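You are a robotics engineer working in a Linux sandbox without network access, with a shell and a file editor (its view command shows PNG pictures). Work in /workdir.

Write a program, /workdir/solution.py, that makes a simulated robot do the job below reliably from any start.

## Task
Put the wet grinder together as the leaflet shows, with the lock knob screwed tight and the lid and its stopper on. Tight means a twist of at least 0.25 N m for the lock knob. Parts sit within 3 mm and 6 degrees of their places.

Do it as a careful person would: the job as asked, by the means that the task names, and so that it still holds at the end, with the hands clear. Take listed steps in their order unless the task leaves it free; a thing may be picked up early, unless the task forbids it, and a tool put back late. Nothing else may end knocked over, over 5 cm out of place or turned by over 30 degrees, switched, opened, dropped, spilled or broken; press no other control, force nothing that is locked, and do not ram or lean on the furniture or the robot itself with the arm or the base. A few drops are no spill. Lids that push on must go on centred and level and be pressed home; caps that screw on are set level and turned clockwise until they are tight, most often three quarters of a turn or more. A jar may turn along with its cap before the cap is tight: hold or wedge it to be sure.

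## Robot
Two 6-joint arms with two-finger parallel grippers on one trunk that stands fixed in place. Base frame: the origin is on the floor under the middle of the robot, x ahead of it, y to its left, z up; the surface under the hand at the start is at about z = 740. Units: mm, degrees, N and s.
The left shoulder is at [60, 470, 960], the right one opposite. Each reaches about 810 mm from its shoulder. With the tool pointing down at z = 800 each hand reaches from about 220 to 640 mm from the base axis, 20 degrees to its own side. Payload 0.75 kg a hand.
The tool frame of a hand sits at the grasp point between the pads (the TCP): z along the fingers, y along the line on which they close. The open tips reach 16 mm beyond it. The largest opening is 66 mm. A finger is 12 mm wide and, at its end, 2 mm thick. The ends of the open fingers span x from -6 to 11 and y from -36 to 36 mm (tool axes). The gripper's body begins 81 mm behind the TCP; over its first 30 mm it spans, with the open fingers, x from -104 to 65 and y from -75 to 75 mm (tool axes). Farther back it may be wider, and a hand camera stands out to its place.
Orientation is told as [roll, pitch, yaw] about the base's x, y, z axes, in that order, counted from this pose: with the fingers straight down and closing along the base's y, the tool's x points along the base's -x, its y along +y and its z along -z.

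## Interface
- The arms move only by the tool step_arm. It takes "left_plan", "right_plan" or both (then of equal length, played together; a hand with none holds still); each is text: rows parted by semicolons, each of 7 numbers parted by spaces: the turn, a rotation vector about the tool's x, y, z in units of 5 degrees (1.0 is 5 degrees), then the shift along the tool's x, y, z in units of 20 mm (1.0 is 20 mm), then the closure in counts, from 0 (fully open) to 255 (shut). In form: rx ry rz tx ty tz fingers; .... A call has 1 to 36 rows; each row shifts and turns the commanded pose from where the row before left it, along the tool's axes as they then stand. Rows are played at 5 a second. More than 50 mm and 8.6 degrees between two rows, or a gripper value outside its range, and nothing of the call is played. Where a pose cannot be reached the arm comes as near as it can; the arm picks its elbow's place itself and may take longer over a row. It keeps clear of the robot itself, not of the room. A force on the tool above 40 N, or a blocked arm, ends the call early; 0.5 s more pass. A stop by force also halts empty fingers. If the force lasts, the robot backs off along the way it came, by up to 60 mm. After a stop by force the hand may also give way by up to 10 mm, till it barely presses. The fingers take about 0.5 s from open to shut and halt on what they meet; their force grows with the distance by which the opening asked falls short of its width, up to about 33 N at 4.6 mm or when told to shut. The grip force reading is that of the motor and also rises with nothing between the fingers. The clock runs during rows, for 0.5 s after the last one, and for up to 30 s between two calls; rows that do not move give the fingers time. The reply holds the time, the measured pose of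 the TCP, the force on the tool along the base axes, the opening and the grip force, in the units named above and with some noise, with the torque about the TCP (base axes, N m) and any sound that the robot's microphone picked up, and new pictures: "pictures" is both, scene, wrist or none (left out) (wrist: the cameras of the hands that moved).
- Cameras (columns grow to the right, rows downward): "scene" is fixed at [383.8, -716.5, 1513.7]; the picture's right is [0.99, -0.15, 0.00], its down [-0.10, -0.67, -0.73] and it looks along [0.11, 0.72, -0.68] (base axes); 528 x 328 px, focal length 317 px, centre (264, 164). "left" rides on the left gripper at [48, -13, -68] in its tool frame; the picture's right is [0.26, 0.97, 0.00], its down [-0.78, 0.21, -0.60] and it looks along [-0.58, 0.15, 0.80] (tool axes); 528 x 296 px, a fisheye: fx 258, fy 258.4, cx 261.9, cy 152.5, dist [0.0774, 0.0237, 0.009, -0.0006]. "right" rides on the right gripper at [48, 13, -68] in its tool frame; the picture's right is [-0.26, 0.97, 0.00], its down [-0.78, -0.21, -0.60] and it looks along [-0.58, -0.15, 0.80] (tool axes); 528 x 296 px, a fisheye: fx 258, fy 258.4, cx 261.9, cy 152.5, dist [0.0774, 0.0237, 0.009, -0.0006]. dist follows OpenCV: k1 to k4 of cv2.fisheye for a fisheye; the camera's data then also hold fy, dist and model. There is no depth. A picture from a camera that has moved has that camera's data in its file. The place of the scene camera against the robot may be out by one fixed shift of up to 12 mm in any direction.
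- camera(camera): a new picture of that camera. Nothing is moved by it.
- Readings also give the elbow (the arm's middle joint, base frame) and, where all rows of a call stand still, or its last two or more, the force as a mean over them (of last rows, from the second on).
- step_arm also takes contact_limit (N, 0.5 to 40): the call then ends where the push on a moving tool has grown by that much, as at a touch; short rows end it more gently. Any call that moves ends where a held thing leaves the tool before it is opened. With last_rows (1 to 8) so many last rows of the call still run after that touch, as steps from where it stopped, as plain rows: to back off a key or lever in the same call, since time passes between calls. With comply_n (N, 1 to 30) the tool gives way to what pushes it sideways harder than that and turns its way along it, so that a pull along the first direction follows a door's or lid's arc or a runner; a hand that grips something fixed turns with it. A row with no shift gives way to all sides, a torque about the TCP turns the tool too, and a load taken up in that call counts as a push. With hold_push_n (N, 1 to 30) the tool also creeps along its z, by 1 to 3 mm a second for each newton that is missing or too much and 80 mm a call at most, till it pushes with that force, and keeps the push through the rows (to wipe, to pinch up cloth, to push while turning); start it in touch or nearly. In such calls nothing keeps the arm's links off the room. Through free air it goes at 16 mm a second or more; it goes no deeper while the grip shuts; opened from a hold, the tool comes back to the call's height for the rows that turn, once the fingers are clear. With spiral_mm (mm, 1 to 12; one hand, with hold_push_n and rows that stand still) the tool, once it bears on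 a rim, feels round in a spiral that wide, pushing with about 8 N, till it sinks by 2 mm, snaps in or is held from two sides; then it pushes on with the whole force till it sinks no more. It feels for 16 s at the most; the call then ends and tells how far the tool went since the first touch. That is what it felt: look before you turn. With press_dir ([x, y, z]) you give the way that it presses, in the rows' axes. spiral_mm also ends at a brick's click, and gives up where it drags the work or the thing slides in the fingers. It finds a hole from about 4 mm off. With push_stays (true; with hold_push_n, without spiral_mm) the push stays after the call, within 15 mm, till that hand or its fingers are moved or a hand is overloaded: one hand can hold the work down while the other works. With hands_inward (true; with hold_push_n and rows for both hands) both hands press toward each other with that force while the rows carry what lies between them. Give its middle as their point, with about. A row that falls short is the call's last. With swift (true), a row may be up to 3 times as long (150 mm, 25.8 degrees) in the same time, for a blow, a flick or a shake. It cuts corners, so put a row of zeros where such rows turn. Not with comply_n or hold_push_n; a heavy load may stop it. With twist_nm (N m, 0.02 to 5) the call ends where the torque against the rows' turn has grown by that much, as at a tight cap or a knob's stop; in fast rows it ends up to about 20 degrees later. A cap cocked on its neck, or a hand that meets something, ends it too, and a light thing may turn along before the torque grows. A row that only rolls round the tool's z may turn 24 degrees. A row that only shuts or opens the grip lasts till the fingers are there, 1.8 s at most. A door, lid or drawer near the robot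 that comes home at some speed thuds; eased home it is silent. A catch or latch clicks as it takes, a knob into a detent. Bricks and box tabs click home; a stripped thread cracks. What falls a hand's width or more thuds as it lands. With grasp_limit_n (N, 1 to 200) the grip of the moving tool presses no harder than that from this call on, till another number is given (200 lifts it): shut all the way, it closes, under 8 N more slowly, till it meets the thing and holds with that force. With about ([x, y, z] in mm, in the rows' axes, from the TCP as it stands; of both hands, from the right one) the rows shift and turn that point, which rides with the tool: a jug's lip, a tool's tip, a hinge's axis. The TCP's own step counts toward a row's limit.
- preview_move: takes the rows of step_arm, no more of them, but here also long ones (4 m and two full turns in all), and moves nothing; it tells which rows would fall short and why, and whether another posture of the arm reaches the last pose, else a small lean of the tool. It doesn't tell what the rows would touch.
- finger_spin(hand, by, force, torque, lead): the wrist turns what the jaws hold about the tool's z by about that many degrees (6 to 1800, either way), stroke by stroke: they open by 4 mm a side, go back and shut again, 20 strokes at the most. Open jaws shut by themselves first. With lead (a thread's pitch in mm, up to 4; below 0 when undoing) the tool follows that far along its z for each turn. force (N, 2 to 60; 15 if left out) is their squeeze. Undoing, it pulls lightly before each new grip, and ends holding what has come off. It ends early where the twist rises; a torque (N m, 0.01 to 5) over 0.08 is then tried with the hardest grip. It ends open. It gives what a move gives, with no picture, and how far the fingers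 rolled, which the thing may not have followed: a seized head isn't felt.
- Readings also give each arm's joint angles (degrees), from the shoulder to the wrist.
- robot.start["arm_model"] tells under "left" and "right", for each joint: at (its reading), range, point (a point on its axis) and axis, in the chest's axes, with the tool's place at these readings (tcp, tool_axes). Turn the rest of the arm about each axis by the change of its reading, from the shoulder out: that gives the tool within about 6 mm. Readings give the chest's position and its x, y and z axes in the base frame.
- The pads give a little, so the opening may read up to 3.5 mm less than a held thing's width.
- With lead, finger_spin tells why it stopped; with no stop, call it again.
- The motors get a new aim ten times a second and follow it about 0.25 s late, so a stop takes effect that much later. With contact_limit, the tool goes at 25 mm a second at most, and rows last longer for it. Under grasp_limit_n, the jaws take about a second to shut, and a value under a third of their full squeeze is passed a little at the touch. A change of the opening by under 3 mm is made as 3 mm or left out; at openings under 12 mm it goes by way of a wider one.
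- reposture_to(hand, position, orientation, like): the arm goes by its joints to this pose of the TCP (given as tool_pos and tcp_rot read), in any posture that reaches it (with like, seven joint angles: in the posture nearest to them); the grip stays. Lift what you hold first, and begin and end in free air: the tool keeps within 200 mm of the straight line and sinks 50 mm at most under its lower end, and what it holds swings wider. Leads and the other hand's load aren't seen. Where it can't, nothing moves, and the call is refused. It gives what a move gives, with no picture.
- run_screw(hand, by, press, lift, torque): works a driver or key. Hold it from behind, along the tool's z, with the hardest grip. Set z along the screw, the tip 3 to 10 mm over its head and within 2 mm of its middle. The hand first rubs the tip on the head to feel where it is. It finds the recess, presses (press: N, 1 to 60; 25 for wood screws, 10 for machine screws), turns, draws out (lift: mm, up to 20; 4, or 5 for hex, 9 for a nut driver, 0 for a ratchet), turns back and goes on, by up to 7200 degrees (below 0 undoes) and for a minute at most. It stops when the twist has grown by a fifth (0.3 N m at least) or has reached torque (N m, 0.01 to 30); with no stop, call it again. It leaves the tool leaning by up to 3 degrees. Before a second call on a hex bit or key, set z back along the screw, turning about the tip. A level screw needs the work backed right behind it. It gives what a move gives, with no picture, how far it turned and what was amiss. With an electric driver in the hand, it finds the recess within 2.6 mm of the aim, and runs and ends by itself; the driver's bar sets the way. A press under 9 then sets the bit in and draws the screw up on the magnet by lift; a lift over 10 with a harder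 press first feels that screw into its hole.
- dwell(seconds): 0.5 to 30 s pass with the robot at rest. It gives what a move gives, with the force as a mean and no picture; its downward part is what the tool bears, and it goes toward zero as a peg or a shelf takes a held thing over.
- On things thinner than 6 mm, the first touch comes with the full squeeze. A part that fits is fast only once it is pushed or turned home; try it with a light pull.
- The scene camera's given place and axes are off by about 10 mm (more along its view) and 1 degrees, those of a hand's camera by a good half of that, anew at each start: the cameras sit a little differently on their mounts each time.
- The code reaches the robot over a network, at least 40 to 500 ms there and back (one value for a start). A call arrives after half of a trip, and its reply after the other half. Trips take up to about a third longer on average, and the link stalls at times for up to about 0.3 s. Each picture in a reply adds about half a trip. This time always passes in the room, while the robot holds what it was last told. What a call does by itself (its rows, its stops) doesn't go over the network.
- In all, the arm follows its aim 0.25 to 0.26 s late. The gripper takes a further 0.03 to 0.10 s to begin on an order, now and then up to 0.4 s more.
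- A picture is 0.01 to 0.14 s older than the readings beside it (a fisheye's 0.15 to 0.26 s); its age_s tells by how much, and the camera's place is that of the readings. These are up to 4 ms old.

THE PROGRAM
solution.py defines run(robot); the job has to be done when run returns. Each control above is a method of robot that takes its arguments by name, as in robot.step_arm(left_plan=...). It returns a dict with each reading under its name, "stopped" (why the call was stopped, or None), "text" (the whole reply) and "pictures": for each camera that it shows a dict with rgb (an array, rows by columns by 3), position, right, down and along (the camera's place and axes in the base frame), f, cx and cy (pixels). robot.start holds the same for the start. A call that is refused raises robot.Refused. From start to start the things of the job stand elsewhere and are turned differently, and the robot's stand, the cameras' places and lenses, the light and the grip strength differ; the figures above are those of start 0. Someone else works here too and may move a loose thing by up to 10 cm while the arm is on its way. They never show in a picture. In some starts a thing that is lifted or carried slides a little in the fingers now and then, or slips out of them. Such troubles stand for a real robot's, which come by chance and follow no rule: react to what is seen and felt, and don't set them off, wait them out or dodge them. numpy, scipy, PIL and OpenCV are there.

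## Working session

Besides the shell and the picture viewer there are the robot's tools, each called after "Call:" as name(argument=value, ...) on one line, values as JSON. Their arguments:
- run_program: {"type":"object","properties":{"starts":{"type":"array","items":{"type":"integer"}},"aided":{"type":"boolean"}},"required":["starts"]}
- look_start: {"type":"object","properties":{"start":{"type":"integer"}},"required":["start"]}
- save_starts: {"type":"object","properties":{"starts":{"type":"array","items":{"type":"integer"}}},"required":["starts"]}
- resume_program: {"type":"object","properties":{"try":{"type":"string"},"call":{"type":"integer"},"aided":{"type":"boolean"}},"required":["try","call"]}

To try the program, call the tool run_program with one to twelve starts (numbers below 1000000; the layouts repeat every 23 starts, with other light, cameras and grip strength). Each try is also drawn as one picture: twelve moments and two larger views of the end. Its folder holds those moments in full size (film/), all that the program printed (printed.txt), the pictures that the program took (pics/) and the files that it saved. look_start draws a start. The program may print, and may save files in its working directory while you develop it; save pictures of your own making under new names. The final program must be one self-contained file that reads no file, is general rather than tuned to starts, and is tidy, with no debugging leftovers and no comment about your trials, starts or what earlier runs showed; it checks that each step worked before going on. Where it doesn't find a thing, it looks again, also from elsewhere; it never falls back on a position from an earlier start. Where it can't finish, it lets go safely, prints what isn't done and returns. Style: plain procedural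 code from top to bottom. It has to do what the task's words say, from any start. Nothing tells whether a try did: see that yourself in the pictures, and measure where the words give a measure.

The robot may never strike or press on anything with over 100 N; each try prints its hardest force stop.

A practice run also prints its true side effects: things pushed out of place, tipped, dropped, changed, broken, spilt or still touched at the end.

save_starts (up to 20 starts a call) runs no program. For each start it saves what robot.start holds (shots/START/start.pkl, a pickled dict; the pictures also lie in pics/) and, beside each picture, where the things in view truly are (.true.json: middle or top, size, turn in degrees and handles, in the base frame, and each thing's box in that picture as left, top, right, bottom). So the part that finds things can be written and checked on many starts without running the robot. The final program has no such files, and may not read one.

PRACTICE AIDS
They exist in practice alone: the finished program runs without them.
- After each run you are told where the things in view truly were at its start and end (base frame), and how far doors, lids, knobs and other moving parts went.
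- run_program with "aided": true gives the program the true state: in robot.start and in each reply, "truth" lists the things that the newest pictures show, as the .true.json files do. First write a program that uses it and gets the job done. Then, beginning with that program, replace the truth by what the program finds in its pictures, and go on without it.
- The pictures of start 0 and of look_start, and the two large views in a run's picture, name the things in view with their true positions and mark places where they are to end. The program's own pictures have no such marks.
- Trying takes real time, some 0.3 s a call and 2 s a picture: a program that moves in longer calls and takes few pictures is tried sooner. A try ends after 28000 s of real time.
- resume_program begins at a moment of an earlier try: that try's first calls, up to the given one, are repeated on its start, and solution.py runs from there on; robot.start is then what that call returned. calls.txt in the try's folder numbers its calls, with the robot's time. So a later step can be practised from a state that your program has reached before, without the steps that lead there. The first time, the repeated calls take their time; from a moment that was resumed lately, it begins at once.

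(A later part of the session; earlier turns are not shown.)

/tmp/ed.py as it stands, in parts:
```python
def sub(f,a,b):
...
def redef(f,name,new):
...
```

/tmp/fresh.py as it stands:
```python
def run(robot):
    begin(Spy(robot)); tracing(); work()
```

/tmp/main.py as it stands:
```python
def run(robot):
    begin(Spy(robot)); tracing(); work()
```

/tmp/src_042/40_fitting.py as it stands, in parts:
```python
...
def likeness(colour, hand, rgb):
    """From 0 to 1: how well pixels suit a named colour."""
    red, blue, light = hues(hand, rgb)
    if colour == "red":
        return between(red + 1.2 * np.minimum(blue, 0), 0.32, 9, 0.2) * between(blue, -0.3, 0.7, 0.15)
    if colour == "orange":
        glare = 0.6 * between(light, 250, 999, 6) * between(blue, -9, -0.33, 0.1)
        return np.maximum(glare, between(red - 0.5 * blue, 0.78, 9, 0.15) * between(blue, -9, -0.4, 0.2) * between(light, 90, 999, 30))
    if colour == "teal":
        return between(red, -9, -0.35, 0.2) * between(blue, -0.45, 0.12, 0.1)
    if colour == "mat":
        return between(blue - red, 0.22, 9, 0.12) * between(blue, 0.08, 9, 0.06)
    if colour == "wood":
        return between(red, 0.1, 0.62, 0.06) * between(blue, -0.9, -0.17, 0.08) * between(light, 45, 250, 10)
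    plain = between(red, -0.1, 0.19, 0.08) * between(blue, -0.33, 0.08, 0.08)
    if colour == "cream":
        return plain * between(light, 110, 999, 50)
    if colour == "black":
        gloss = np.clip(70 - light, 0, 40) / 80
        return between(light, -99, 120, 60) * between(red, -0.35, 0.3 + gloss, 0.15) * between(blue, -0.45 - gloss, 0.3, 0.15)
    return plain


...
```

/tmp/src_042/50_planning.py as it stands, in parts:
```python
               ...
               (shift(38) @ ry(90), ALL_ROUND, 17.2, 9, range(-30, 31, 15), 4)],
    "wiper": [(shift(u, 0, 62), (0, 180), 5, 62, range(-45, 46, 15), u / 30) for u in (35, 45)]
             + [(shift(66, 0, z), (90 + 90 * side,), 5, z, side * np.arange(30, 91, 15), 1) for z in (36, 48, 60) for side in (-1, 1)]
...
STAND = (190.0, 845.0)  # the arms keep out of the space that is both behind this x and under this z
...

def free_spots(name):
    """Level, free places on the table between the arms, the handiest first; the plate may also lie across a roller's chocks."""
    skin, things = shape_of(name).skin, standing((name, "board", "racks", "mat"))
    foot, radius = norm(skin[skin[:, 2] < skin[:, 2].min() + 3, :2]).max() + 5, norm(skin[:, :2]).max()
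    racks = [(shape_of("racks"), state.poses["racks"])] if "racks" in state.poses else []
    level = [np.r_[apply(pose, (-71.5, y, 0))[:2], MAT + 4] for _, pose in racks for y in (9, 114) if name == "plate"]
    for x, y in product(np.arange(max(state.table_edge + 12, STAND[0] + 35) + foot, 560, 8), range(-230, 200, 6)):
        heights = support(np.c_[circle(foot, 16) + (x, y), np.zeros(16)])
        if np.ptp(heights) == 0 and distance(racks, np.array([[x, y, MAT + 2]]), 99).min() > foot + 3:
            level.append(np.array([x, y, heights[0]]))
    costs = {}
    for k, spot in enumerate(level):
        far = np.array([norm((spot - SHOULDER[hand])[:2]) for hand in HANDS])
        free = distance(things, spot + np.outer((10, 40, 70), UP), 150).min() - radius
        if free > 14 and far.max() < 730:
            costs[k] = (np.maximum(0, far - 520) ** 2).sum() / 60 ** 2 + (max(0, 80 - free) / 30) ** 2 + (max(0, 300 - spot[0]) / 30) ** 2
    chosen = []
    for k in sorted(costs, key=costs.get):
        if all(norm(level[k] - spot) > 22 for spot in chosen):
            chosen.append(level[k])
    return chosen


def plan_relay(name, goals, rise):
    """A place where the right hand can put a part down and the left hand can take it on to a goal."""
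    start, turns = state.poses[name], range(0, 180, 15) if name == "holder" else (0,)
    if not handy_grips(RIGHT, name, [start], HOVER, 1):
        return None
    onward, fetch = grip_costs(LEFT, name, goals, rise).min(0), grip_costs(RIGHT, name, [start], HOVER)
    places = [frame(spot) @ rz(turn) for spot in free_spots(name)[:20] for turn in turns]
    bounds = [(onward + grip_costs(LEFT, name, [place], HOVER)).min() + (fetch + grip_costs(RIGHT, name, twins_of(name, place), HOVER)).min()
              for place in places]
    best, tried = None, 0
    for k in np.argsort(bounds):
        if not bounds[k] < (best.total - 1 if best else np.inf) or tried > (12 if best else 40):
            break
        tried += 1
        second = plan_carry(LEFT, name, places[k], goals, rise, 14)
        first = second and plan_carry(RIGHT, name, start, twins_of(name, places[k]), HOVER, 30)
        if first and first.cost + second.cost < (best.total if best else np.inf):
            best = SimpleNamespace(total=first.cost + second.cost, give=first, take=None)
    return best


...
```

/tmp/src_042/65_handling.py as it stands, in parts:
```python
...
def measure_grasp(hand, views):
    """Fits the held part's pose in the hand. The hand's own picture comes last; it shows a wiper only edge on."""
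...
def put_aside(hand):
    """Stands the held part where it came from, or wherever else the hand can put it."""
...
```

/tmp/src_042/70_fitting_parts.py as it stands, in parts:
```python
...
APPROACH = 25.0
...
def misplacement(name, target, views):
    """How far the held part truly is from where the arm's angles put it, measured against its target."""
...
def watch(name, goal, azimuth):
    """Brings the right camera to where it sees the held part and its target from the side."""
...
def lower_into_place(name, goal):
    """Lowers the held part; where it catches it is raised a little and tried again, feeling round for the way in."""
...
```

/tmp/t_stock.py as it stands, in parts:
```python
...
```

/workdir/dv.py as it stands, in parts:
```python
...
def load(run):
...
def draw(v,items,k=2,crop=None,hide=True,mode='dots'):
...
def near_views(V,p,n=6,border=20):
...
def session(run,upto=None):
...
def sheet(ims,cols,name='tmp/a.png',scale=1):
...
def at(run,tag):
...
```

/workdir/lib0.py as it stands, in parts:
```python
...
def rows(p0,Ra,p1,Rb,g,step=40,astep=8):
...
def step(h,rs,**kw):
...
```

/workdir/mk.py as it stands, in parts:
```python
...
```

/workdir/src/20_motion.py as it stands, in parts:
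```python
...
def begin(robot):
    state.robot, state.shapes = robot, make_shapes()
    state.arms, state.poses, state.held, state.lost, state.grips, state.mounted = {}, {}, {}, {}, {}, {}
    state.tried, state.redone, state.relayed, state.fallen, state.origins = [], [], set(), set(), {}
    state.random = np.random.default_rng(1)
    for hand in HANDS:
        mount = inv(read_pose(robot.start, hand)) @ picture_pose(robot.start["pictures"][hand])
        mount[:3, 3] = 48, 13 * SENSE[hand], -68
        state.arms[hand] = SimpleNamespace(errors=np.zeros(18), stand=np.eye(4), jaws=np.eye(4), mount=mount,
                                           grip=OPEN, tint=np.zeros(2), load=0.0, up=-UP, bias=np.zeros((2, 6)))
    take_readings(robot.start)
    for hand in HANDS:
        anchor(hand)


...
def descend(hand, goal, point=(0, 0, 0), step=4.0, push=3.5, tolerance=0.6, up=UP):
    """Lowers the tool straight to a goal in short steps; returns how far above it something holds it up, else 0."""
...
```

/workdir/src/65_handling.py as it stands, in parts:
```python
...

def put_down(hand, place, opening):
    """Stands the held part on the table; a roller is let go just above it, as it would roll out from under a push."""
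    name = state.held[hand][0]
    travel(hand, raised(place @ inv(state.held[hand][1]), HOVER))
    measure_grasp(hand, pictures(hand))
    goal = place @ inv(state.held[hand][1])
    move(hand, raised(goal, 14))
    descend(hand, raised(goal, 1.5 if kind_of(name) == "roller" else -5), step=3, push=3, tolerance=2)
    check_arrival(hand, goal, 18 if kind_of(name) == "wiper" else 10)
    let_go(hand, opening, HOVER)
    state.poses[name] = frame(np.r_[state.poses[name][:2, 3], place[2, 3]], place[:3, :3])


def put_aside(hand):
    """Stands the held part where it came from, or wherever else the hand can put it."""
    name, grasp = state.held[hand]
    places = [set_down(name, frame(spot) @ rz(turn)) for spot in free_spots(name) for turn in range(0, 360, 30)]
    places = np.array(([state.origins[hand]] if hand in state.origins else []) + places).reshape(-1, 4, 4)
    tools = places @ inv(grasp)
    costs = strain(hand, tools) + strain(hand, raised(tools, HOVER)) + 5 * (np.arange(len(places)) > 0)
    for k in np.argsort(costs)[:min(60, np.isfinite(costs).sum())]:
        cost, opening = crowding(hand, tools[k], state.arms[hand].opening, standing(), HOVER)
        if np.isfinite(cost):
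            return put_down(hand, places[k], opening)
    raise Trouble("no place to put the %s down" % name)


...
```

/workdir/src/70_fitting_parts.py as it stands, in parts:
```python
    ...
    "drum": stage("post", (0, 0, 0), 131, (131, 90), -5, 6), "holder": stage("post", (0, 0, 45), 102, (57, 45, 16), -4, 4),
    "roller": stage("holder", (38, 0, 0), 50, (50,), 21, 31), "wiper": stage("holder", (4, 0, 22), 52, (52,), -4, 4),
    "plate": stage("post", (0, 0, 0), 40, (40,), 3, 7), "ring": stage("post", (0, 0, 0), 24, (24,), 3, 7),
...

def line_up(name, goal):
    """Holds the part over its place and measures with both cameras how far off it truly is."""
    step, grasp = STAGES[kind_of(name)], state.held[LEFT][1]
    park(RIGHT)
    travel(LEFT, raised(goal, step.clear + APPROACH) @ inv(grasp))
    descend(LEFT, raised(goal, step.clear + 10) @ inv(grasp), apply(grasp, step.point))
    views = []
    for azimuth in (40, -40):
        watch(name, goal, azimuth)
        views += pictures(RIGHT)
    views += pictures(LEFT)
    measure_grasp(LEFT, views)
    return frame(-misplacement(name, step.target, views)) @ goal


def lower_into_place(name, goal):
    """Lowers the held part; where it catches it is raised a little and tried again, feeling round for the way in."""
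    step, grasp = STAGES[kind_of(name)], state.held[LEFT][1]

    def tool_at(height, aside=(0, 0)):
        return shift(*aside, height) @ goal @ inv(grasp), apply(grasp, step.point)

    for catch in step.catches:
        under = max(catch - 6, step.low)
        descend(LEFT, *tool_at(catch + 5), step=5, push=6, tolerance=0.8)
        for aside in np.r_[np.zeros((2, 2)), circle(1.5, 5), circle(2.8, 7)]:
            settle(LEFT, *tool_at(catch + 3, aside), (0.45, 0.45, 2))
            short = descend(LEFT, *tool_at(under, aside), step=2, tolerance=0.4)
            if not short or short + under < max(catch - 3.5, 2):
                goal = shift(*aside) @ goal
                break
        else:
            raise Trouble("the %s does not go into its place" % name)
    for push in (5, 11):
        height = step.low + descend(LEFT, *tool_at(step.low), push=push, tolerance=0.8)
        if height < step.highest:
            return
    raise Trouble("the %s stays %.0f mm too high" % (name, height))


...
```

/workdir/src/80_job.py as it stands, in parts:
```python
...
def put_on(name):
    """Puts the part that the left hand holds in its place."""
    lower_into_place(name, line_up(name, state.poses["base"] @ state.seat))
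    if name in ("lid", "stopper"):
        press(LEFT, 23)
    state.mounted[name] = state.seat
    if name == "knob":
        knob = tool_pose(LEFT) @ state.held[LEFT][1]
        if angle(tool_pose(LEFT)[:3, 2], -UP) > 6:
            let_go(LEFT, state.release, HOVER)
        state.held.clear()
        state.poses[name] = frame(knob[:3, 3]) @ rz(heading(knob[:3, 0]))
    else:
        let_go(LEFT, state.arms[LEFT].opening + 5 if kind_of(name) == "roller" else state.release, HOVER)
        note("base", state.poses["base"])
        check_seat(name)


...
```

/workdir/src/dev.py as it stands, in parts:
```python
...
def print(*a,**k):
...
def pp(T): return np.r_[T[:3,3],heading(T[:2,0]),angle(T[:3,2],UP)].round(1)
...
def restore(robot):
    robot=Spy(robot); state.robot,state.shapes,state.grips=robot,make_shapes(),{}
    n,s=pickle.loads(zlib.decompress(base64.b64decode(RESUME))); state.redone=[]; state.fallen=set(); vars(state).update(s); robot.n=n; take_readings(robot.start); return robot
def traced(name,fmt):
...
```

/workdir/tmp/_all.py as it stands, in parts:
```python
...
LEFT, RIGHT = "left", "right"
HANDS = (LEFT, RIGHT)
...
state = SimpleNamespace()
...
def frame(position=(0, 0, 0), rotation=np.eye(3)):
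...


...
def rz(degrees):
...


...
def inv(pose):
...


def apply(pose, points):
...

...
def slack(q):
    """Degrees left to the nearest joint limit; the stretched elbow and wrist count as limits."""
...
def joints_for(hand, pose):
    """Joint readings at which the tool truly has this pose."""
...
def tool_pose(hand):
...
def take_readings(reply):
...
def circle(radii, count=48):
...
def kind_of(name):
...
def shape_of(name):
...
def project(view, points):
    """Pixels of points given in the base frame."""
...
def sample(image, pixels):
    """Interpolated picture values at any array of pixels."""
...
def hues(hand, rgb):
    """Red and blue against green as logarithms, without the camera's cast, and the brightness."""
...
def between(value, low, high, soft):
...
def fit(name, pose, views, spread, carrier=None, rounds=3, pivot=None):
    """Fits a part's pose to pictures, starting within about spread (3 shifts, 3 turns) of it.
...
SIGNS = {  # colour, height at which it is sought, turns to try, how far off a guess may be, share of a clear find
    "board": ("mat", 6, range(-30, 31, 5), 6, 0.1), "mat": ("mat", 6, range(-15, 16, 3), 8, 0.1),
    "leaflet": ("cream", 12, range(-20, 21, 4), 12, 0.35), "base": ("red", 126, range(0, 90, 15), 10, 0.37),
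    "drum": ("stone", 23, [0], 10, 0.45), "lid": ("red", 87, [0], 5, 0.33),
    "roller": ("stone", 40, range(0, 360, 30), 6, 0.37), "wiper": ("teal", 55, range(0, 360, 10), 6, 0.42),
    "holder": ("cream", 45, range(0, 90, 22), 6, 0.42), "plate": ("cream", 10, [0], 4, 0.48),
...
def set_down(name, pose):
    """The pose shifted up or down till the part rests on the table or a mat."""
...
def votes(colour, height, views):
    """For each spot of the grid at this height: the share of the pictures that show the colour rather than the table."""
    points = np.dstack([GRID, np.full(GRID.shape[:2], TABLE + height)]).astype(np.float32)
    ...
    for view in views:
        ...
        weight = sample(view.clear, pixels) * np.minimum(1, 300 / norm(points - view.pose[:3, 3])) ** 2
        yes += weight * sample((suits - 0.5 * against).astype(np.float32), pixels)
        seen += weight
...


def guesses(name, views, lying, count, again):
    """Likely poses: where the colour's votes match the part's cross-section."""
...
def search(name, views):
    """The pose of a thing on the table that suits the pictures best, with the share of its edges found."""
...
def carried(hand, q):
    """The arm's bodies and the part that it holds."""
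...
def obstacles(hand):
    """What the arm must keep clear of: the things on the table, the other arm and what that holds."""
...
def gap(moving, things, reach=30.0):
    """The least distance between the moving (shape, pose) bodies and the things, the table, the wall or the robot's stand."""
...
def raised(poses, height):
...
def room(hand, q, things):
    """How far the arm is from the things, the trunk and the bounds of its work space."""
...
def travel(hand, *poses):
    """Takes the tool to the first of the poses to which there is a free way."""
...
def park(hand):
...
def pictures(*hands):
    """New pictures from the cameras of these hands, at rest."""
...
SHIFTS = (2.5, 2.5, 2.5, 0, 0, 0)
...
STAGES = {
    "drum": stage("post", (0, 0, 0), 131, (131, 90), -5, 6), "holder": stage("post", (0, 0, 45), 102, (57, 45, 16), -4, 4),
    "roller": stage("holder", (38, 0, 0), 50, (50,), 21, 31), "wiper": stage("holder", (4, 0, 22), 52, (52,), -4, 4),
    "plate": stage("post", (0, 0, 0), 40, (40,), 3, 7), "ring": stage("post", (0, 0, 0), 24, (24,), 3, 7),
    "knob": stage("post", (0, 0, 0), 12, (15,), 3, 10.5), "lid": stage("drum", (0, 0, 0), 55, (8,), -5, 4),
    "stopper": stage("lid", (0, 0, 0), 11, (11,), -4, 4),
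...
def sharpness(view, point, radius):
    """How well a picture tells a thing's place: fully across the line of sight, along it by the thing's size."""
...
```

```bash
cd /workdir && cat > /tmp/a.py <<'E'
exec(open('/workdir/dv.py').read())
L=at('043_start206','trouble 1128')
g=state.held[LEFT][1]; goal=state.poses['base']@state.seat
T=raised(goal,77)@inv(g); q=joints_for(LEFT,T)
print(q,slack(q),room(LEFT,q,obstacles(LEFT)),state.arms[LEFT].q,room(LEFT,state.arms[LEFT].q,obstacles(LEFT)))
for n,p in state.poses.items():
    print(n,[round(gap([b],[(shape_of(n),p)]),1) for b in carried(LEFT,q)])
print(tool_pose(RIGHT)[:3,3])
E
OMP_NUM_THREADS=1 python3 /tmp/a.py; python3 - <<'E'
import glob,re,collections,numpy as np
R=collections.defaultdict(list)
for f in sorted(glob.glob('/workdir/runs/04[23]_*/trace.txt')):
    L=open(f).read().split('\n')
    for i,l in enumerate(L):
        m=re.match(r'== (.*) lined up',l)
        if m:
            v=np.array(re.search(r'\[([^\[]*)\]$',L[i-1]).group(1).split(),float); n=0
            for k in L[i+1:]:
                if 'descend' not in k: break
                n+=1
            R[m.group(1).split()[0]].append((*v,n))
for k,v in R.items():
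    v=np.array(v); print(k,len(v),'mean',v.mean(0).round(1),'sd',v.std(0).round(1),'|xy|',np.sort(np.hypot(v[:,0],v[:,1]))[-6:].round(1),'n',np.sort(v[:,3])[-8:])
E
```

```text
[ 45.18  40.8   35.61  13.94 124.16  39.  ] -1.159444888904389 7.6171875 [ 45.43  41.36  34.76  13.53 124.64  38.74] 6.80078125
board [np.float64(30.0), np.float64(30.0), np.float64(30.0), np.float64(30.0), np.float64(30.0)]
racks [np.float64(30.0), np.float64(30.0), np.float64(30.0), np.float64(30.0), np.float64(30.0)]
mat [np.float64(30.0), np.float64(30.0), np.float64(30.0), np.float64(30.0), np.float64(30.0)]
leaflet [np.float64(30.0), np.float64(30.0), np.float64(30.0), np.float64(30.0), np.float64(30.0)]
leaflet 2 [np.float64(30.0), np.float64(30.0), np.float64(30.0), np.float64(30.0), np.float64(30.0)]
leaflet 3 [np.float64(30.0), np.float64(30.0), np.float64(30.0), np.float64(30.0), np.float64(30.0)]
lid [np.float64(30.0), np.float64(30.0), np.float64(30.0), np.float64(30.0), np.float64(30.0)]
wiper 2 [np.float64(30.0), np.float64(30.0), np.float64(30.0), np.float64(30.0), np.float64(30.0)]
plate [np.float64(30.0), np.float64(30.0), np.float64(30.0), np.float64(30.0), np.float64(30.0)]
stopper [np.float64(30.0), np.float64(30.0), np.float64(30.0), np.float64(30.0), np.float64(30.0)]
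knob [np.float64(30.0), np.float64(30.0), np.float64(30.0), np.float64(30.0), np.float64(30.0)]
ring [np.float64(30.0), np.float64(30.0), np.float64(30.0), np.float64(30.0), np.float64(30.0)]
base [np.float64(30.0), np.float64(30.0), np.float64(30.0), np.float64(30.0), np.float64(30.0)]
post [np.float64(30.0), np.float64(30.0), np.float64(30.0), np.float64(30.0), np.float64(14.0)]
drum [np.float64(30.0), np.float64(30.0), np.float64(30.0), np.float64(30.0), np.float64(7.9)]
holder [np.float64(30.0), np.float64(30.0), np.float64(30.0), np.float64(30.0), np.float64(7.6)]
roller 1 [np.float64(30.0), np.float64(30.0), np.float64(30.0), np.float64(30.0), np.float64(30.0)]
roller 2 [np.float64(30.0), np.float64(30.0), np.float64(30.0), np.float64(30.0), np.float64(30.0)]
[ 299.13 -399.28 1081.52]
drum 25 mean [ 0.4 -0.7  0.5  5. ] sd [0.8 1.4 0.5 0.2] |xy| [1.9 2.4 2.8 3.2 3.4 4. ] n [5. 5. 5. 5. 5. 5. 5. 6.]
holder 24 mean [ 0.5 -0.4 -0.2  7. ] sd [0.7 0.5 0.7 0.2] |xy| [1.2 1.3 1.5 1.8 2.  2.6] n [7. 7. 7. 7. 7. 7. 7. 8.]
roller 48 mean [ 0.2 -0.1 -0.5  3. ] sd [0.7 0.6 0.8 0. ] |xy| [1.5 1.6 1.7 1.8 2.  2.7] n [3. 3. 3. 3. 3. 3. 3. 3.]
wiper 51 mean [-0.3  0.1 -0.4  3.8] sd [1.4 0.8 0.7 2.5] |xy| [2.7 2.9 4.  4.3 4.3 4.9] n [ 3.  3.  4.  7.  8.  8. 15. 15.]
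plate 22 mean [ 0.4 -0.5 -0.7  3. ] sd [0.7 0.6 0.8 0. ] |xy| [1.3 1.3 1.4 1.6 2.2 2.5] n [3. 3. 3. 3. 3. 3. 3. 3.]
ring 22 mean [ 0.1 -0.8  0.2  3.8] sd [0.8 1.4 1.  2. ] |xy| [1.5 1.9 2.1 2.5 3.  5.4] n [3. 3. 3. 3. 3. 8. 9. 9.]
knob 22 mean [ 0.8 -0.2 -0.6  3.4] sd [1.1 1.  0.9 1.4] |xy| [1.7 2.1 2.4 2.5 3.1 3.9] n [3. 3. 3. 3. 3. 3. 6. 9.]
lid 22 mean [-0.6 -0.1 -0.7  3. ] sd [1.1 0.9 1.  0.2] |xy| [1.6 1.9 2.  2.4 2.6 3.8] n [3. 3. 3. 3. 3. 3. 3. 4.]
stopper 22 mean [-0.7  0.1 -0.5  3. ] sd [1.1 1.2 0.7 0. ] |xy| [2.1 2.3 2.3 2.4 2.9 3.2] n [3. 3. 3. 3. 3. 3. 3. 3.]
```

```bash
cd /workdir && cat > /tmp/t_mis.py <<'E'
exec(open('/workdir/dv.py').read())
import re
if os.environ.get('TEAL'):
    _l=likeness
    def likeness(colour,hand,rgb):
        if colour!='teal': return _l(colour,hand,rgb)
        red,blue,light=hues(hand,rgb); return between(red,-9,float(os.environ['TEAL']),0.2)*between(blue,-0.45,0.12,0.1)
only=os.environ.get('ONLY')
for run in sys.argv[2:]:
    L,V=session(run,'stock'); out=[]
    T=open(glob.glob(f'runs/{run}/trace.txt')[0] if glob.glob(f'runs/{run}/trace.txt') else f'runs/{run}/printed.txt').read().split('\n')
    rep={k['n']:k['reply'] for n,k in L if n not in('checkpoint','start')}
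    for n,k in L:
        if n=='checkpoint' and k['tag'].endswith('lined up'):
            name=k['tag'][:-9]
            if only and kind_of(name)!=only: continue
            vars(state).update(k['state']); step=STAGES[kind_of(name)]; grasp=state.held[LEFT][1]
            i=[j for j,l in enumerate(T) if l.startswith('== %s: call %d '%(k['tag'],k['n']))][0]; D=[]
            for l in T[i+1:]:
                m=re.match(r'\s*\[(\d+)\] descend short ([\d.]+)',l)
                if not m: break
                D.append(int(m.group(1)))
            ok=not l.startswith('Trouble')
            W=[v for v in V if v.n<=k['n']][-3:]; part=tool_pose(LEFT)@grasp; rows=[]
            for v in W:
                v.held={LEFT:(name,grasp)}
                seen,s=fit(name,part,[v],SHIFTS); g,gs=fit(step.target,state.poses[step.target],[v],SHIFTS)
                rows.append(dict(hand=v.hand,seen=(seen-part)[:3,3],share=s,moved=(g-state.poses[step.target])[:3,3],gs=gs,sharp=sharpness(v,part[:3,3],shape_of(name).radius)))
            seat=state.poses['base']@state.seat
            take_readings(rep[D[-1]]); t=apply(tool_pose(LEFT)@grasp,step.point)-apply(seat,step.point)
            out.append(dict(run=run,name=name,rows=rows,truth=t,n=len(D),ok=ok))
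    pickle.dump(out,open(f'tmp/mis_{sys.argv[1]}_{run}.pkl','wb'))
E
ls -d runs/04[23]_* runs/039_* | sed 's#runs/##' | xargs -n4 -P2 env OMP_NUM_THREADS=1 python3 /tmp/t_mis.py a 2>&1 | tail -5
ls -d runs/04[23]_* runs/039_* | sed 's#runs/##' | xargs -n4 -P2 env OMP_NUM_THREADS=1 ONLY=wiper TEAL=-0.2 python3 /tmp/t_mis.py b 2>&1 | tail -5
cat > /tmp/t_mis2.py <<'E'
import glob,pickle,sys,numpy as np,collections
np.set_printoptions(precision=1,suppress=True,linewidth=200)
norm=lambda x:np.linalg.norm(x,axis=-1)
def est(c,prior=0.01,robust=None):
    items=[]
    for r in c['rows']:
        sure=r['gs']>(0.25 if norm(r['moved'])<3.3 and r['hand']=='right' else 0.4)
        if r['share']>0.2 and (sure or r['hand']=='right'): items.append((r['sharp']*(1 if sure else .2),r['seen']-r['moved']*sure,r))
    W=prior*np.eye(3)+sum(w for w,_,_ in items); return np.linalg.solve(W,sum((w@d for w,d,_ in items),np.zeros(3)))
if __name__=='__main__':
  for tag in sys.argv[1:]:
    C=[c for f in sorted(glob.glob(f'/workdir/tmp/mis_{tag}_*.pkl')) for c in pickle.load(open(f,'rb'))]
    for c in C:
        m=est(c)
        if norm(m[:2])>2.6 or c['n']>(8 if c['name']=='holder' else 6 if c['name']=='drum' else 4):
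            print(c['run'],c['name'],'n',c['n'],c['ok'],'corr',-m[:2],'truth',c['truth'][:2],' '.join('%s%.2f/%s%.2f'%(r['seen'],r['share'],r['moved'],r['gs']) for r in c['rows'][:2]))
    print()
E
python3 /tmp/t_mis2.py a b
```

```text
042_start201 ring n 9 True corr [-0.6  5.4] truth [-1.1  1.4] [0.3 0.1 1.3]0.30/[-0.4  0.2 -0.2]0.64 [0.2 0.1 0.5]0.36/[-0.9  5.6  0.8]0.45
042_start202 ring n 8 True corr [-1.   2.8] truth [-2.   1.4] [0.4 0.3 2.2]0.39/[-0.3  0.2  0.6]0.47 [ 0.7 -1.6  0.2]0.33/[-0.4  1.3  1.3]0.57
042_start204 drum n 5 True corr [-0. -4.] truth [ 1.5 -4. ] [ 0.4 -0.8 -0. ]0.53/[0.1 0.3 0.5]0.53 [0.8 4.9 1.1]0.51/[ 0.7 -0.7  1.4]0.52
042_start96 drum n 5 True corr [-1.1  3. ] truth [-1.   2.4] [ 0.7 -2.9  0.5]0.55/[0.  0.3 1.1]0.63 [ 2.2 -2.7  1.6]0.35/[-0.2  0.1 -0.3]0.56
043_start206 wiper 1 n 8 False corr [2.7 1. ] truth [-0.4  0.7] [-4.3  0.2  0.5]0.37/[-0.  -0.5  1.3]0.29 [0.5 0.2 0.5]0.63/[-0.1 -0.2  0.3]0.40
043_start206 wiper 1 n 15 False corr [4.  1.7] truth [ 6.2 -1.6] [-4.7  0.2  0.1]0.35/[ 0.8 -0.6  1.3]0.30 [ 0.4 -0.1  0.7]0.66/[0.7 0.1 1.4]0.35
043_start206 wiper 1 n 8 False corr [3.8 1.3] truth [0.7 0.4] [-4.2 -0.8 -1.7]0.32/[ 1.3 -1.2  0.8]0.30 [0.5 0.  0. ]0.56/[ 0.7 -0.2  1. ]0.39
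043_start206 wiper 1 n 15 False corr [4.6 1.5] truth [ 6.5 -1. ] [-4.3 -0.2 -0. ]0.32/[ 1.3 -0.3  1.4]0.30 [ 0.4  0.5 -0.7]0.69/[0.1 0.6 1.5]0.36
043_start300 wiper 1 n 7 True corr [4.  1.6] truth [-0.1 -0.2] [-4.7 -1.5  1.3]0.24/[-0.7  1.1  1. ]0.36 [-0.3 -0.2  0.1]0.77/[ 0.8 -0.1  0.8]0.26
043_start300 knob n 6 True corr [-3.1 -0.4] truth [-0.6  1. ] [ 0.1 -0.   1.3]0.50/[-6.1 -1.   0.8]0.44 [0.2 0.2 0.8]0.62/[-0.4  0.9  1.5]0.41
043_start305 drum n 5 True corr [-2.7  1.9] truth [-1.8  1.2] [ 3.6 -2.6  2. ]0.45/[ 0.1  0.1 -0.5]0.63 [ 1.4 -2.5 -0. ]0.34/[ 0.2 -0.3  0.5]0.57
043_start305 holder n 8 True corr [-2.6  0.4] truth [-2.2  0.5] [ 2.6  0.5 -0.5]0.26/[-0.1  0.9  1.8]0.48 [ 2.3 -0.6  1.4]0.42/[ 0.6 -0.   1.5]0.50
043_start305 lid n 3 True corr [-3.5  1.3] truth [-1.8  0.1] [ 2.8 -2.4 -0.6]0.40/[-1.4  0.   0.4]0.59 [ 2.  -2.3  1.1]0.49/[-0.1 -0.4  1.9]0.62
043_start305 stopper n 3 True corr [-2.1  2.4] truth [-1.3  2.3] [ 0.4 -1.2 -5.8]0.20/[-0.1 -0.9  1.6]0.31 [ 2.2 -3.9  3.4]0.30/[-0.1 -0.4  2.9]0.36
043_start306 ring n 3 True corr [-0.1 -3.8] truth [ 0.9 -1.2] [0.9 0.  0.6]0.64/[0.6 0.3 1. ]0.56 [-0.8  3.6  1.5]0.72/[-0.1 -0.2 -2.1]0.41
043_start307 roller 1 n 3 True corr [ 2.1 -1.7] truth [ 2.1 -2.1] [-1.9 -0.  -1.5]0.22/[-0.3 -0.7 -0.2]0.44 [-3.   0.2 -1.3]0.24/[ 0.  -0.1 -0.3]0.40
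043_start307 wiper 1 n 3 True corr [2.2 1.6] truth [2.3 1.3] [-2.2 -1.5 -1.1]0.20/[ 0.3  0.  -0.6]0.38 [-1.  -0.3  0.3]0.40/[-0.2  0.6  0.2]0.41
043_start307 ring n 9 True corr [1.6 1.4] truth [ 2.5 -0.7] [-2.6 -0.1 -0.1]0.32/[-0.8  0.  -0. ]0.53 [-0.1 -0.1 -1. ]0.21/[-0.2  0.9  0.2]0.65
043_start307 stopper n 3 True corr [ 2.6 -2.8] truth [ 3.9 -2.5] [-3.   0.1  0.1]0.34/[-0.4 -2.  -1.2]0.29 [-0.7  1.7 -0.2]0.30/[-0.3 -1.3  0.5]0.38
043_start308 drum n 5 True corr [-0.3  2.8] truth [0.6 1.5] [-0.8 -1.3  0.9]0.59/[-0.8  0.  -1.5]0.68 [ 4.4 -0.7 -0.4]0.52/[-0.2  0.7  0.1]0.65
043_start308 knob n 9 True corr [-1.8  3.5] truth [-0.5  0.5] [-0.7 -0.2  0.5]0.51/[-1.4 -0.4 -0.3]0.42 [ 0.6 -2.  -0.2]0.41/[-0.9  1.7 -1.6]0.39

043_start206 wiper 1 n 8 False corr [-1.8 -0.9] truth [-0.4  0.7] [1.9 0.4 0.3]0.35/[-0.  -0.5  1.3]0.29 [0.5 0.2 0.6]0.69/[-0.1 -0.2  0.3]0.40
043_start206 wiper 1 n 15 False corr [-0.6 -0.2] truth [ 6.2 -1.6] [ 1.5  0.4 -0.3]0.35/[ 0.8 -0.6  1.3]0.30 [ 0.3 -0.1  0.7]0.70/[0.7 0.1 1.4]0.35
043_start206 wiper 1 n 8 False corr [3.7 1.3] truth [0.7 0.4] [-4.2 -0.7 -1.7]0.32/[ 1.3 -1.2  0.8]0.30 [ 0.4 -0.   0.1]0.62/[ 0.7 -0.2  1. ]0.39
043_start206 wiper 1 n 15 False corr [4.6 1.5] truth [ 6.5 -1. ] [-4.2 -0.2 -0.1]0.31/[ 1.3 -0.3  1.4]0.30 [ 0.3  0.5 -0.7]0.74/[0.1 0.6 1.5]0.36
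043_start300 wiper 1 n 7 True corr [-0.7 -0.8] truth [-0.1 -0.2] [0.8 0.6 0.9]0.39/[-0.7  1.1  1. ]0.36 [-0.3 -0.2  0.2]0.79/[ 0.8 -0.1  0.8]0.26
043_start307 wiper 1 n 3 True corr [2.  1.7] truth [2.3 1.3] [-2.  -1.8 -1.3]0.31/[ 0.3  0.  -0.6]0.38 [-1.  -0.4  0.3]0.55/[-0.2  0.6  0.2]0.41
```

```bash
cd /workdir && cat > /tmp/e.py <<'E'
exec(open('/tmp/ed.py').read())
sub('40_fitting.py','between(red, -9, -0.35, 0.2)','between(red, -9, -0.2, 0.2)')
sub('70_fitting_parts.py','(4, 0, 22), 52, (52,), -4, 4)','(4, 0, 22), 52, (52,), -4, 14)')
sub('50_planning.py','u / 30) for u in (35, 45)]','(u - 3) / 30) for u in (38, 46)]')
redef('70_fitting_parts.py','line_up','''
def line_up(name, goal):
    """Holds the part over its place and measures how far off it truly is; a new try looks from other sides."""
    step, grasp = STAGES[kind_of(name)], state.held[LEFT][1]
    turn = (0, 20, -20)[state.lined_up.count(name) % 3]
    state.lined_up.append(name)
    park(RIGHT)
    travel(LEFT, *[raised(goal, step.clear + height) @ inv(grasp) for height in (APPROACH, 16, 10)])
    descend(LEFT, raised(goal, step.clear + 10) @ inv(grasp), apply(grasp, step.point))
    views = []
    for azimuth in (40, -40):
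        watch(name, goal, azimuth + turn)
        views += pictures(RIGHT)
    views += pictures(LEFT)
    measure_grasp(LEFT, views)
    return misplacement(name, step.target, views)
''')
sub('70_fitting_parts.py','''def lower_into_place(name, goal):
    """Lowers the held part; where it catches it is raised a little and tried again, feeling round for the way in."""
    step, grasp = STAGES[kind_of(name)], state.held[LEFT][1]
''','''def lower_into_place(name, seat, miss):
    """Lowers the held part, making up for the miss that was seen; where it catches it is raised a little and tried
    again, feeling round for the way in, first of all as if the miss were smaller."""
    step, grasp, goal = STAGES[kind_of(name)], state.held[LEFT][1], frame(-miss) @ seat
    asides = np.r_[np.zeros((2, 2)), [0.7 * miss[:2]], 0.4 * miss[:2] + np.r_[circle(1.5, 5), circle(2.8, 7)]]
''')
sub('70_fitting_parts.py','''        for aside in np.r_[np.zeros((2, 2)), circle(1.5, 5), circle(2.8, 7)]:''','''        for aside in asides:''')
sub('80_job.py','''    lower_into_place(name, line_up(name, state.poses["base"] @ state.seat))
''','''    seat = state.poses["base"] @ state.seat
    lower_into_place(name, seat, line_up(name, seat))
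''')
sub('20_motion.py','''    state.tried, state.redone, state.relayed, state.fallen, state.origins = [], [], set(), set(), {}
''','''    state.tried, state.lined_up, state.redone, state.relayed, state.fallen, state.origins = [], [], [], set(), set(), {}
''')
sub('dev.py','state.redone=[];','state.redone=[]; state.lined_up=[];')
sub('50_planning.py','''def free_spots(name):
    """Level, free places on the table between the arms, the handiest first; the plate may also lie across a roller's chocks."""''','''def free_spots(name, hands):
    """Level, free places on the table that the hands reach, the handiest first; the plate may also lie across a roller's chocks."""''')
sub('50_planning.py','''    for x, y in product(np.arange(max(state.table_edge + 12, STAND[0] + 35) + foot, 560, 8), range(-230, 200, 6)):
''','''    across = range(-230, 200, 6) if len(hands) > 1 else range(-500, 520, 12)
    for x, y in product(np.arange(max(state.table_edge + 12, STAND[0] + 35) + foot, 560, 8), across):
''')
sub('50_planning.py','for hand in HANDS])\n        free','for hand in hands])\n        free')
sub('50_planning.py','free_spots(name)[:20]','free_spots(name, HANDS)[:20]')
sub('65_handling.py','''    places = [set_down(name, frame(spot) @ rz(turn)) for spot in free_spots(name) for turn in range(0, 360, 30)]
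''','''    spots = free_spots(name, [hand])[:40]
    places = [set_down(name, frame(spot) @ rz(turn)) for spot in spots for turn in range(0, 360, 30)]
''')
E
python3 /tmp/e.py; grep -B12 -A12 "no free way" runs/043_start305/trace.txt | cut -c1-150
cat > /tmp/a.py <<'E'
exec(open('/workdir/dv.py').read())
def put_down(h,p,o): print('put_down',h,pp(p),o)
for run,tag in (('043_start206','trouble 1148'),('043_start300','drum held'),('043_start300','holder held'),('043_start300','roller 1 held'),('043_start300','wiper 2 held'),('043_start300','plate held'),('043_start300','knob held'),('043_start300','lid held')):
    L=at(run,tag); state.origins={}; t0=time.time()
    try: put_aside(LEFT)
    except Trouble as e: print(e)
    print(tag,round(time.time()-t0))
E
OMP_NUM_THREADS=1 python3 /tmp/a.py
```

```text
   [939] roll_wrist None q6 -140 push -3.0 torque 0.15
   [944] fit knob in regrip_knob by l: 0.43 d [ 0.1 -0.  -0.  -0.   0.  -0.2]
   [948] close_on left knob opening 37.0
   [949] stopped: stopped in row 15 (left hand): the torque grew by the amount asked; the commanded pose is now the measured one
   [950] roll_wrist stopped in row 15 (left hand): the torque grew by the amount asked; the commanded pose is now the measured one q6 3 push -3.2 torq
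   [951] tighten True torque 0.58
== knob on: call 955 t 1646 cpu 135 wall 3417
   [959] fit lid in confirm by l: 0.82 d [ 0.2  0.3  0.1  0.2 -0.4 -0. ]
   [961] fit lid in confirm by l: 0.75 d [ 0.1 -0.1  0.3  0.2 -0.1 -0. ]
   [967] close_on left lid opening 47.7
   [969] fit lid in fitted by l: 0.61 d [-0.   0.3  0.4 -0.2 -0.   0.1]
== lid held: call 969 t 1668 cpu 136 wall 3447
Trouble: no free way for the left arm.
== trouble 970: call 970 t 1669 cpu 147 wall 3462
   [988] fit lid in fitted by l: 0.64 d [-0.  -0.1  0.   0.1  0.  -0.1]
   [988] fit lid in fitted by rrl: 0.36 d [-0.  -0.1 -0.1  0.2 -0.  -0.1]
   [988] fit lid in fitted by rrl: 0.36 d [ 0.7 -0.3 -0.5  0.9  2.4 -0.3]
   [988] fit lid in misplacement by r: 0.40 d [ 2.8 -2.4 -0.6  0.   0.   0. ]
   [988] fit drum in misplacement by r: 0.61 d [-1.5  0.   0.5  0.   0.   0. ]
   [988] fit lid in misplacement by r: 0.49 d [ 2.  -2.3  1.1  0.   0.   0. ]
   [988] fit drum in misplacement by r: 0.62 d [-0.1 -0.4  1.9 -0.   0.  -0. ]
   [988] fit lid in misplacement by l: 0.63 d [ 0.  -0.1 -0.1  0.  -0.   0. ]
   [988] fit drum in misplacement by l: 0.00 d [0. 0. 0. 0. 0. 0.]
   [988] misplacement [ 3.62 -1.26 -1.47]
== lid lined up: call 988 t 1717 cpu 151 wall 3545
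put_down left [382.04 424.   748.   180.     0.  ] 27.8
trouble 1148 1
no place to put the drum down
drum held 0
put_down left [315.55 388.   748.01   0.     0.  ] 51.2
holder held 1
put_down left [306.18 400.   781.77   0.     0.  ] 66.0
roller 1 held 1
put_down left [354.04 412.   748.     0.     0.  ] 27.8
wiper 2 held 1
put_down left [311.82 376.   748.     0.     0.  ] 50.6
plate held 1
put_down left [307.02 364.   748.     0.     0.  ] 60.7
knob held 2
no place to put the lid down
lid held 0
```

```bash
cd /workdir && cat /tmp/t_plan.py; (echo "wiper 0 1 2 3 4 5 6 8 14 15 21 23"; echo "wiper 7 9 10 11 12 13 16 17 18 19 20") | xargs -L1 -P2 env OMP_NUM_THREADS=1 python3 /tmp/t_plan.py
```

```text
exec(open('/workdir/dv.py').read())
def desc(h,T): return 'lean %.0f q %s'%(angle(T[:3,2],-UP),joints_for(h,T).round().astype(int))
names=sys.argv[1].split(',')
for s in map(int,sys.argv[2:]):
    if glob.glob('runs/012_start%d'%s): session('012_start%d'%s)
    else: sviews(s)
    state.poses,state.table_edge=pickle.load(open(f'tmp/poses_{s}.pkl','rb')); P=state.poses; note('board',P['board'])
    st=plan_drag(); B=P['base']; d0=norm((B[:3,3]-SHOULDER[LEFT])[:2]); note('base',frame(st)@B); B=P['base']
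    print('S',s,'d %.0f->%.0f'%(d0,norm((B[:3,3]-SHOULDER[LEFT])[:2])),end=' ')
    t0=time.time()
    for n in ('drum','holder','roller 1','roller 2','wiper 1','wiper 2','plate','ring','knob','lid','stopper'):
        clear,low=STAGES[kind_of(n)].clear,STAGES[kind_of(n)].low; low=max(low,0); goals,rise=raised(np.array(twins_of(n,B@SEATS[n])),low),clear+APPROACH-low
        if kind_of(n) in names or names==['all']:
            if n in('drum','lid'): p=plan_carry(LEFT,n,P[n],goals,rise); t=p and '%.0f'%p.cost
            elif kind_of(n)=='roller':
                q=plan_transfer(n,goals,rise); t=q and '%s%.0f%s'%('h' if q.take else '',q.total,'' if q.take else '@%d,%d'%tuple(q.give.goal[:2,3]))
            elif kind_of(n)=='wiper':
                p=plan_handover(n,goals,rise); t=p and '%.0f'%p.total
                if 0: t+='\n      at %s give %s %s take %s %s seat %s\n'%(pp(p.place).round(),p.give.grip.tool[:3,3].round(),desc(RIGHT,p.place@p.give.grip.tool),p.take.grip.tool[:3,3].round(),desc(LEFT,p.place@p.twin@p.take.grip.tool),desc(LEFT,p.take.goal@p.take.grip.tool))
            else:
                p=plan_carry(LEFT,n,P[n],goals,rise); t=p and 'L%.0f'%p.cost
                if not p or p.cost>8: q=plan_transfer(n,goals,rise); t=(t or '')+(q and '/%s%.0f%s'%('h' if q.take else '',q.total,'' if q.take else '@%d,%d'%tuple(q.give.goal[:2,3])) or '/NONE')
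            print(' ',n[:3],t or 'NONE',end='')
        P[n]=B@SEATS[n]
    print(' %.0fs'%(time.time()-t0))
S 7 d 574->499   wip 7  wip 8 2s
S 9 d 562->491   wip 6  wip 7 2s
S 10 d 563->491   wip 7  wip 8 2s
S 11 d 591->496   wip 7  wip 7 2s
S 12 d 590->495   wip 7  wip 7 2s
S 13 d 610->499   wip 7  wip 7 2s
S 16 d 641->500   wip 7  wip 8 2s
S 17 d 577->491   wip 7  wip 7 2s
S 18 d 669->491   wip 7  wip 7 2s
S 19 d 567->495   wip 7  wip 7 2s
S 20 d 605->492   wip 7  wip 7 2s
S 0 d 580->496   wip 7  wip 7 2s
S 1 d 593->499   wip 7  wip 7 2s
S 2 d 552->499   wip 7  wip 8 2s
S 3 d 563->498   wip 7  wip 7 2s
S 4 d 588->499   wip 7  wip 7 2s
S 5 d 583->493   wip 7  wip 7 2s
S 6 d 555->495   wip 7  wip 7 2s
S 8 d 588->498   wip 7  wip 7 2s
S 14 d 540->492   wip 7  wip 8 2s
S 15 d 569->491   wip 7  wip 7 2s
S 21 d 541->512   wip 7  wip 8 2s
S 23 d 580->490   wip 7  wip 7 2s
```

```bash
cd /workdir; ls -d runs/043_* | sed 's#runs/##' | xargs -n6 -P2 env OMP_NUM_THREADS=1 python3 /tmp/t_stock.py; cp /tmp/fresh.py /tmp/main.py; python3 mk.py; python3 -m pyflakes solution.py 2>&1 | head
```

```text
043_start305 33s wiper 1 0.65 d60 a0 | wiper 2 0.64 d60 a0
043_start306 35s roller 1 0.46 d105 a0 | roller 2 0.48 d105 a0
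043_start307 37s ring 0.10? d194 a1
043_start206 110s leaflet 0.44 d5 a1 | knob 0.19? d6 a177 | ring 0.08? d112 a0
043_start308 33s 
043_start300 36s 
043_start309 32s 
043_start301 35s 
043_start310 33s wiper 1 0.63 d60 a0 | wiper 2 0.60 d60 a0
043_start302 39s 
043_start303 32s roller 1 0.46 d105 a0 | roller 2 0.49 d105 a0
043_start304 31s wiper 1 0.55 d60 a0 | wiper 2 0.56 d60 a0
python3.13: No module named pyflakes
```

```bash
cd /workdir && for s in 206 307 310; do echo $s; grep -E "search|stock|Trouble" runs/043_start$s/trace.txt | head -9 | cut -c1-120; done; cat > /tmp/a.py <<'E'
exec(open('/workdir/dv.py').read())
L,V=session('043_start307','stock')
S=V[:26]
R=state.poses['ring']
ims=[draw(v,[('ring',R)],k=4,crop=200) for v in near_views(S,R[:3,3],6)]
ims+=[draw(v,[('ring',R)],k=3,crop=200) for v in near_views([v for v in V[26:] if v.n<200],R[:3,3],6)]
sheet(ims,6)
E
OMP_NUM_THREADS=1 python3 /tmp/a.py
```

```text
206
   [41] search knob [ 714.9 -365.5  739.2   16.     0.1] 0.33
   [105] search ring [ 640.9 -108.5  740.     0.     0. ] 0.42
== stock: call 105 t 294 cpu 196 wall 764
   [154] search base [469.1  46.5 738.1  -5.4   0.2] 0.45
Trouble: the wiper 1 stays 5 mm too high.
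Trouble: the wiper 1 does not go into its place.
Trouble: the wiper 1 stays 7 mm too high.
Trouble: the wiper 1 does not go into its place.
Trouble: the wiper 1 stays 6 mm too high.
307
   [92] search ring [ 625.  -298.9  749.9   -0.     0.9] 0.26
   [104] search ring [ 624.7 -298.9  749.6    0.     0.5] 0.33
== stock: call 104 t 251 cpu 77 wall 610
310
== stock: call 28 t 71 cpu 47 wall 359
Trouble: the plate is not where it was.
   [647] search plate [285.5 -84.3 740.6   0.    0.1] 0.60
```

View /workdir/tmp/a.png

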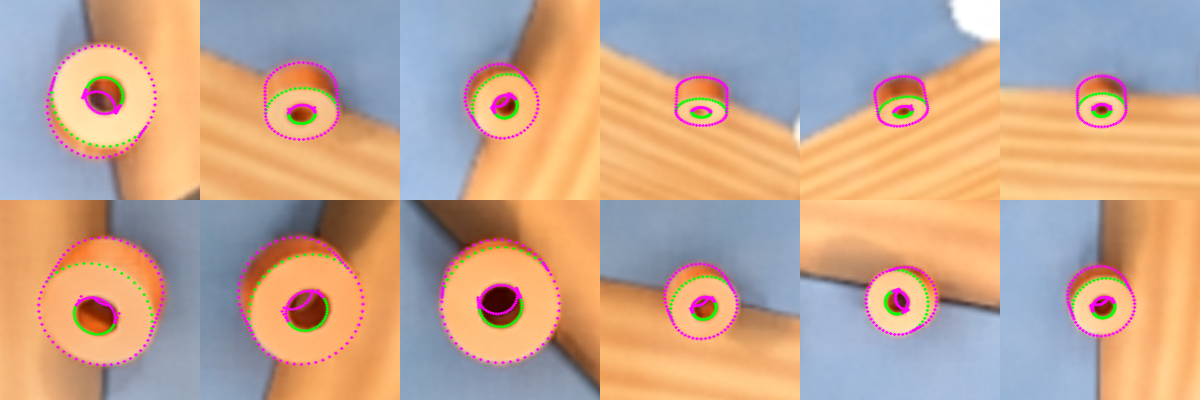

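```bash
cd /workdir && cat > /tmp/a.py <<'E'
exec(open('/workdir/dv.py').read())
import inspect
src=inspect.getsource(votes)
def mk(a):
    g=dict(globals()); exec(src.replace('0.5 * against','%g * against'%a),g); return g['votes']
V0={a:mk(a) for a in (0.5,0.15,0)}
exec(inspect.getsource(guesses).replace('> 0.08','> 0.02'))
for run in sys.argv[1:]:
    L,V=session(run,'stock'); S=V[:26]
    P=state.poses.pop('ring'); 
    for a in V0:
        votes=V0[a]; o=[]
        for h in (4,7,11):
            SIGNS['ring']=('orange',h,[0],4,.45)
            G=guesses('ring',S,np.eye(4),10,False)
            d=[norm((g[0]-P)[:2,3]) for g in G]
            o.append('%d:%s(%d)'%(h,'-' if not d or min(d)>10 else '%d/%.0f'%(np.argmin(d),min(d)),len(G)))
        print(run,a,' '.join(o),flush=True)
E
echo 042_start205 043_start307 043_start206 039_start101 042_start96 042_start95 | xargs -n3 -P2 env OMP_NUM_THREADS=1 python3 /tmp/a.py | sort -s -k1,1
```

```text
039_start101 0.5 4:0/4(10) 7:0/4(10) 11:0/1(10)
039_start101 0.15 4:1/5(10) 7:0/4(10) 11:0/1(10)
039_start101 0 4:2/5(10) 7:1/5(10) 11:0/1(10)
042_start205 0.5 4:0/2(10) 7:3/2(10) 11:-(10)
042_start205 0.15 4:0/2(10) 7:0/5(10) 11:0/5(10)
042_start205 0 4:0/2(10) 7:0/5(10) 11:0/9(10)
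042_start95 0.5 4:4/7(10) 7:0/6(10) 11:0/2(10)
042_start95 0.15 4:2/6(10) 7:0/6(10) 11:0/2(10)
042_start95 0 4:2/6(10) 7:0/6(10) 11:0/2(10)
042_start96 0.5 4:2/3(10) 7:2/4(10) 11:0/5(10)
042_start96 0.15 4:3/3(10) 7:3/4(10) 11:0/5(10)
042_start96 0 4:3/3(10) 7:1/3(10) 11:0/5(10)
043_start206 0.5 4:-(10) 7:-(10) 11:-(10)
043_start206 0.15 4:-(10) 7:-(10) 11:-(10)
043_start206 0 4:-(10) 7:-(10) 11:-(10)
043_start307 0.5 4:-(10) 7:-(10) 11:-(10)
043_start307 0.15 4:-(10) 7:-(10) 11:-(10)
043_start307 0 4:-(10) 7:-(10) 11:-(10)
```

```bash
cd /workdir && cat > /tmp/a.py <<'E'
exec(open('/workdir/dv.py').read())
ims=[]
for run in ('043_start307','043_start206'):
    L,V=session(run,'stock'); S=V[:26]
    P=state.poses.pop('ring')
    for h in (4,11):
        t=votes('orange',h,S); im=cv2.cvtColor(((t+.5)/1.2*255).clip(0,255).astype(np.uint8),cv2.COLOR_GRAY2BGR); im=cv2.resize(im,None,fx=2,fy=2,interpolation=cv2.INTER_NEAREST)
        cv2.circle(im,(int((P[1,3]+620)/2),int((P[0,3]-120)/2)),14,(0,0,255),1)
        SIGNS['ring']=('orange',h,[0],4,.45)
        for g in guesses('ring',S,np.eye(4),6,False): cv2.circle(im,(int((g[0][1,3]+620)/2),int((g[0][0,3]-120)/2)),9,(0,255,0),1)
        ims.append(im)
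    v=near_views(S,P[:3,3],6)[1]; px=project(v,apply(P,np.c_[circle(11.9,8),np.full(8,4)])); r,b,l=hues(v.hand,sample(v.rgb,px)); print(r-.5*b,b,l)
sheet(ims,2)
E
OMP_NUM_THREADS=1 python3 /tmp/a.py
```

```text
[0.36 0.65 0.38 0.29 0.89 0.82 0.69 0.49] [-0.31 -0.47 -0.32 -0.03 -0.5  -0.59 -0.52 -0.4 ] [247. 216. 244. 125. 178. 237. 236. 241.]
[0.85 0.8  0.46 0.18 0.21 0.88 1.03 0.82] [-0.68 -0.62 -0.36 -0.23 -0.23 -0.55 -0.67 -0.6 ] [236. 236. 254. 254. 252. 167. 192. 203.]
```

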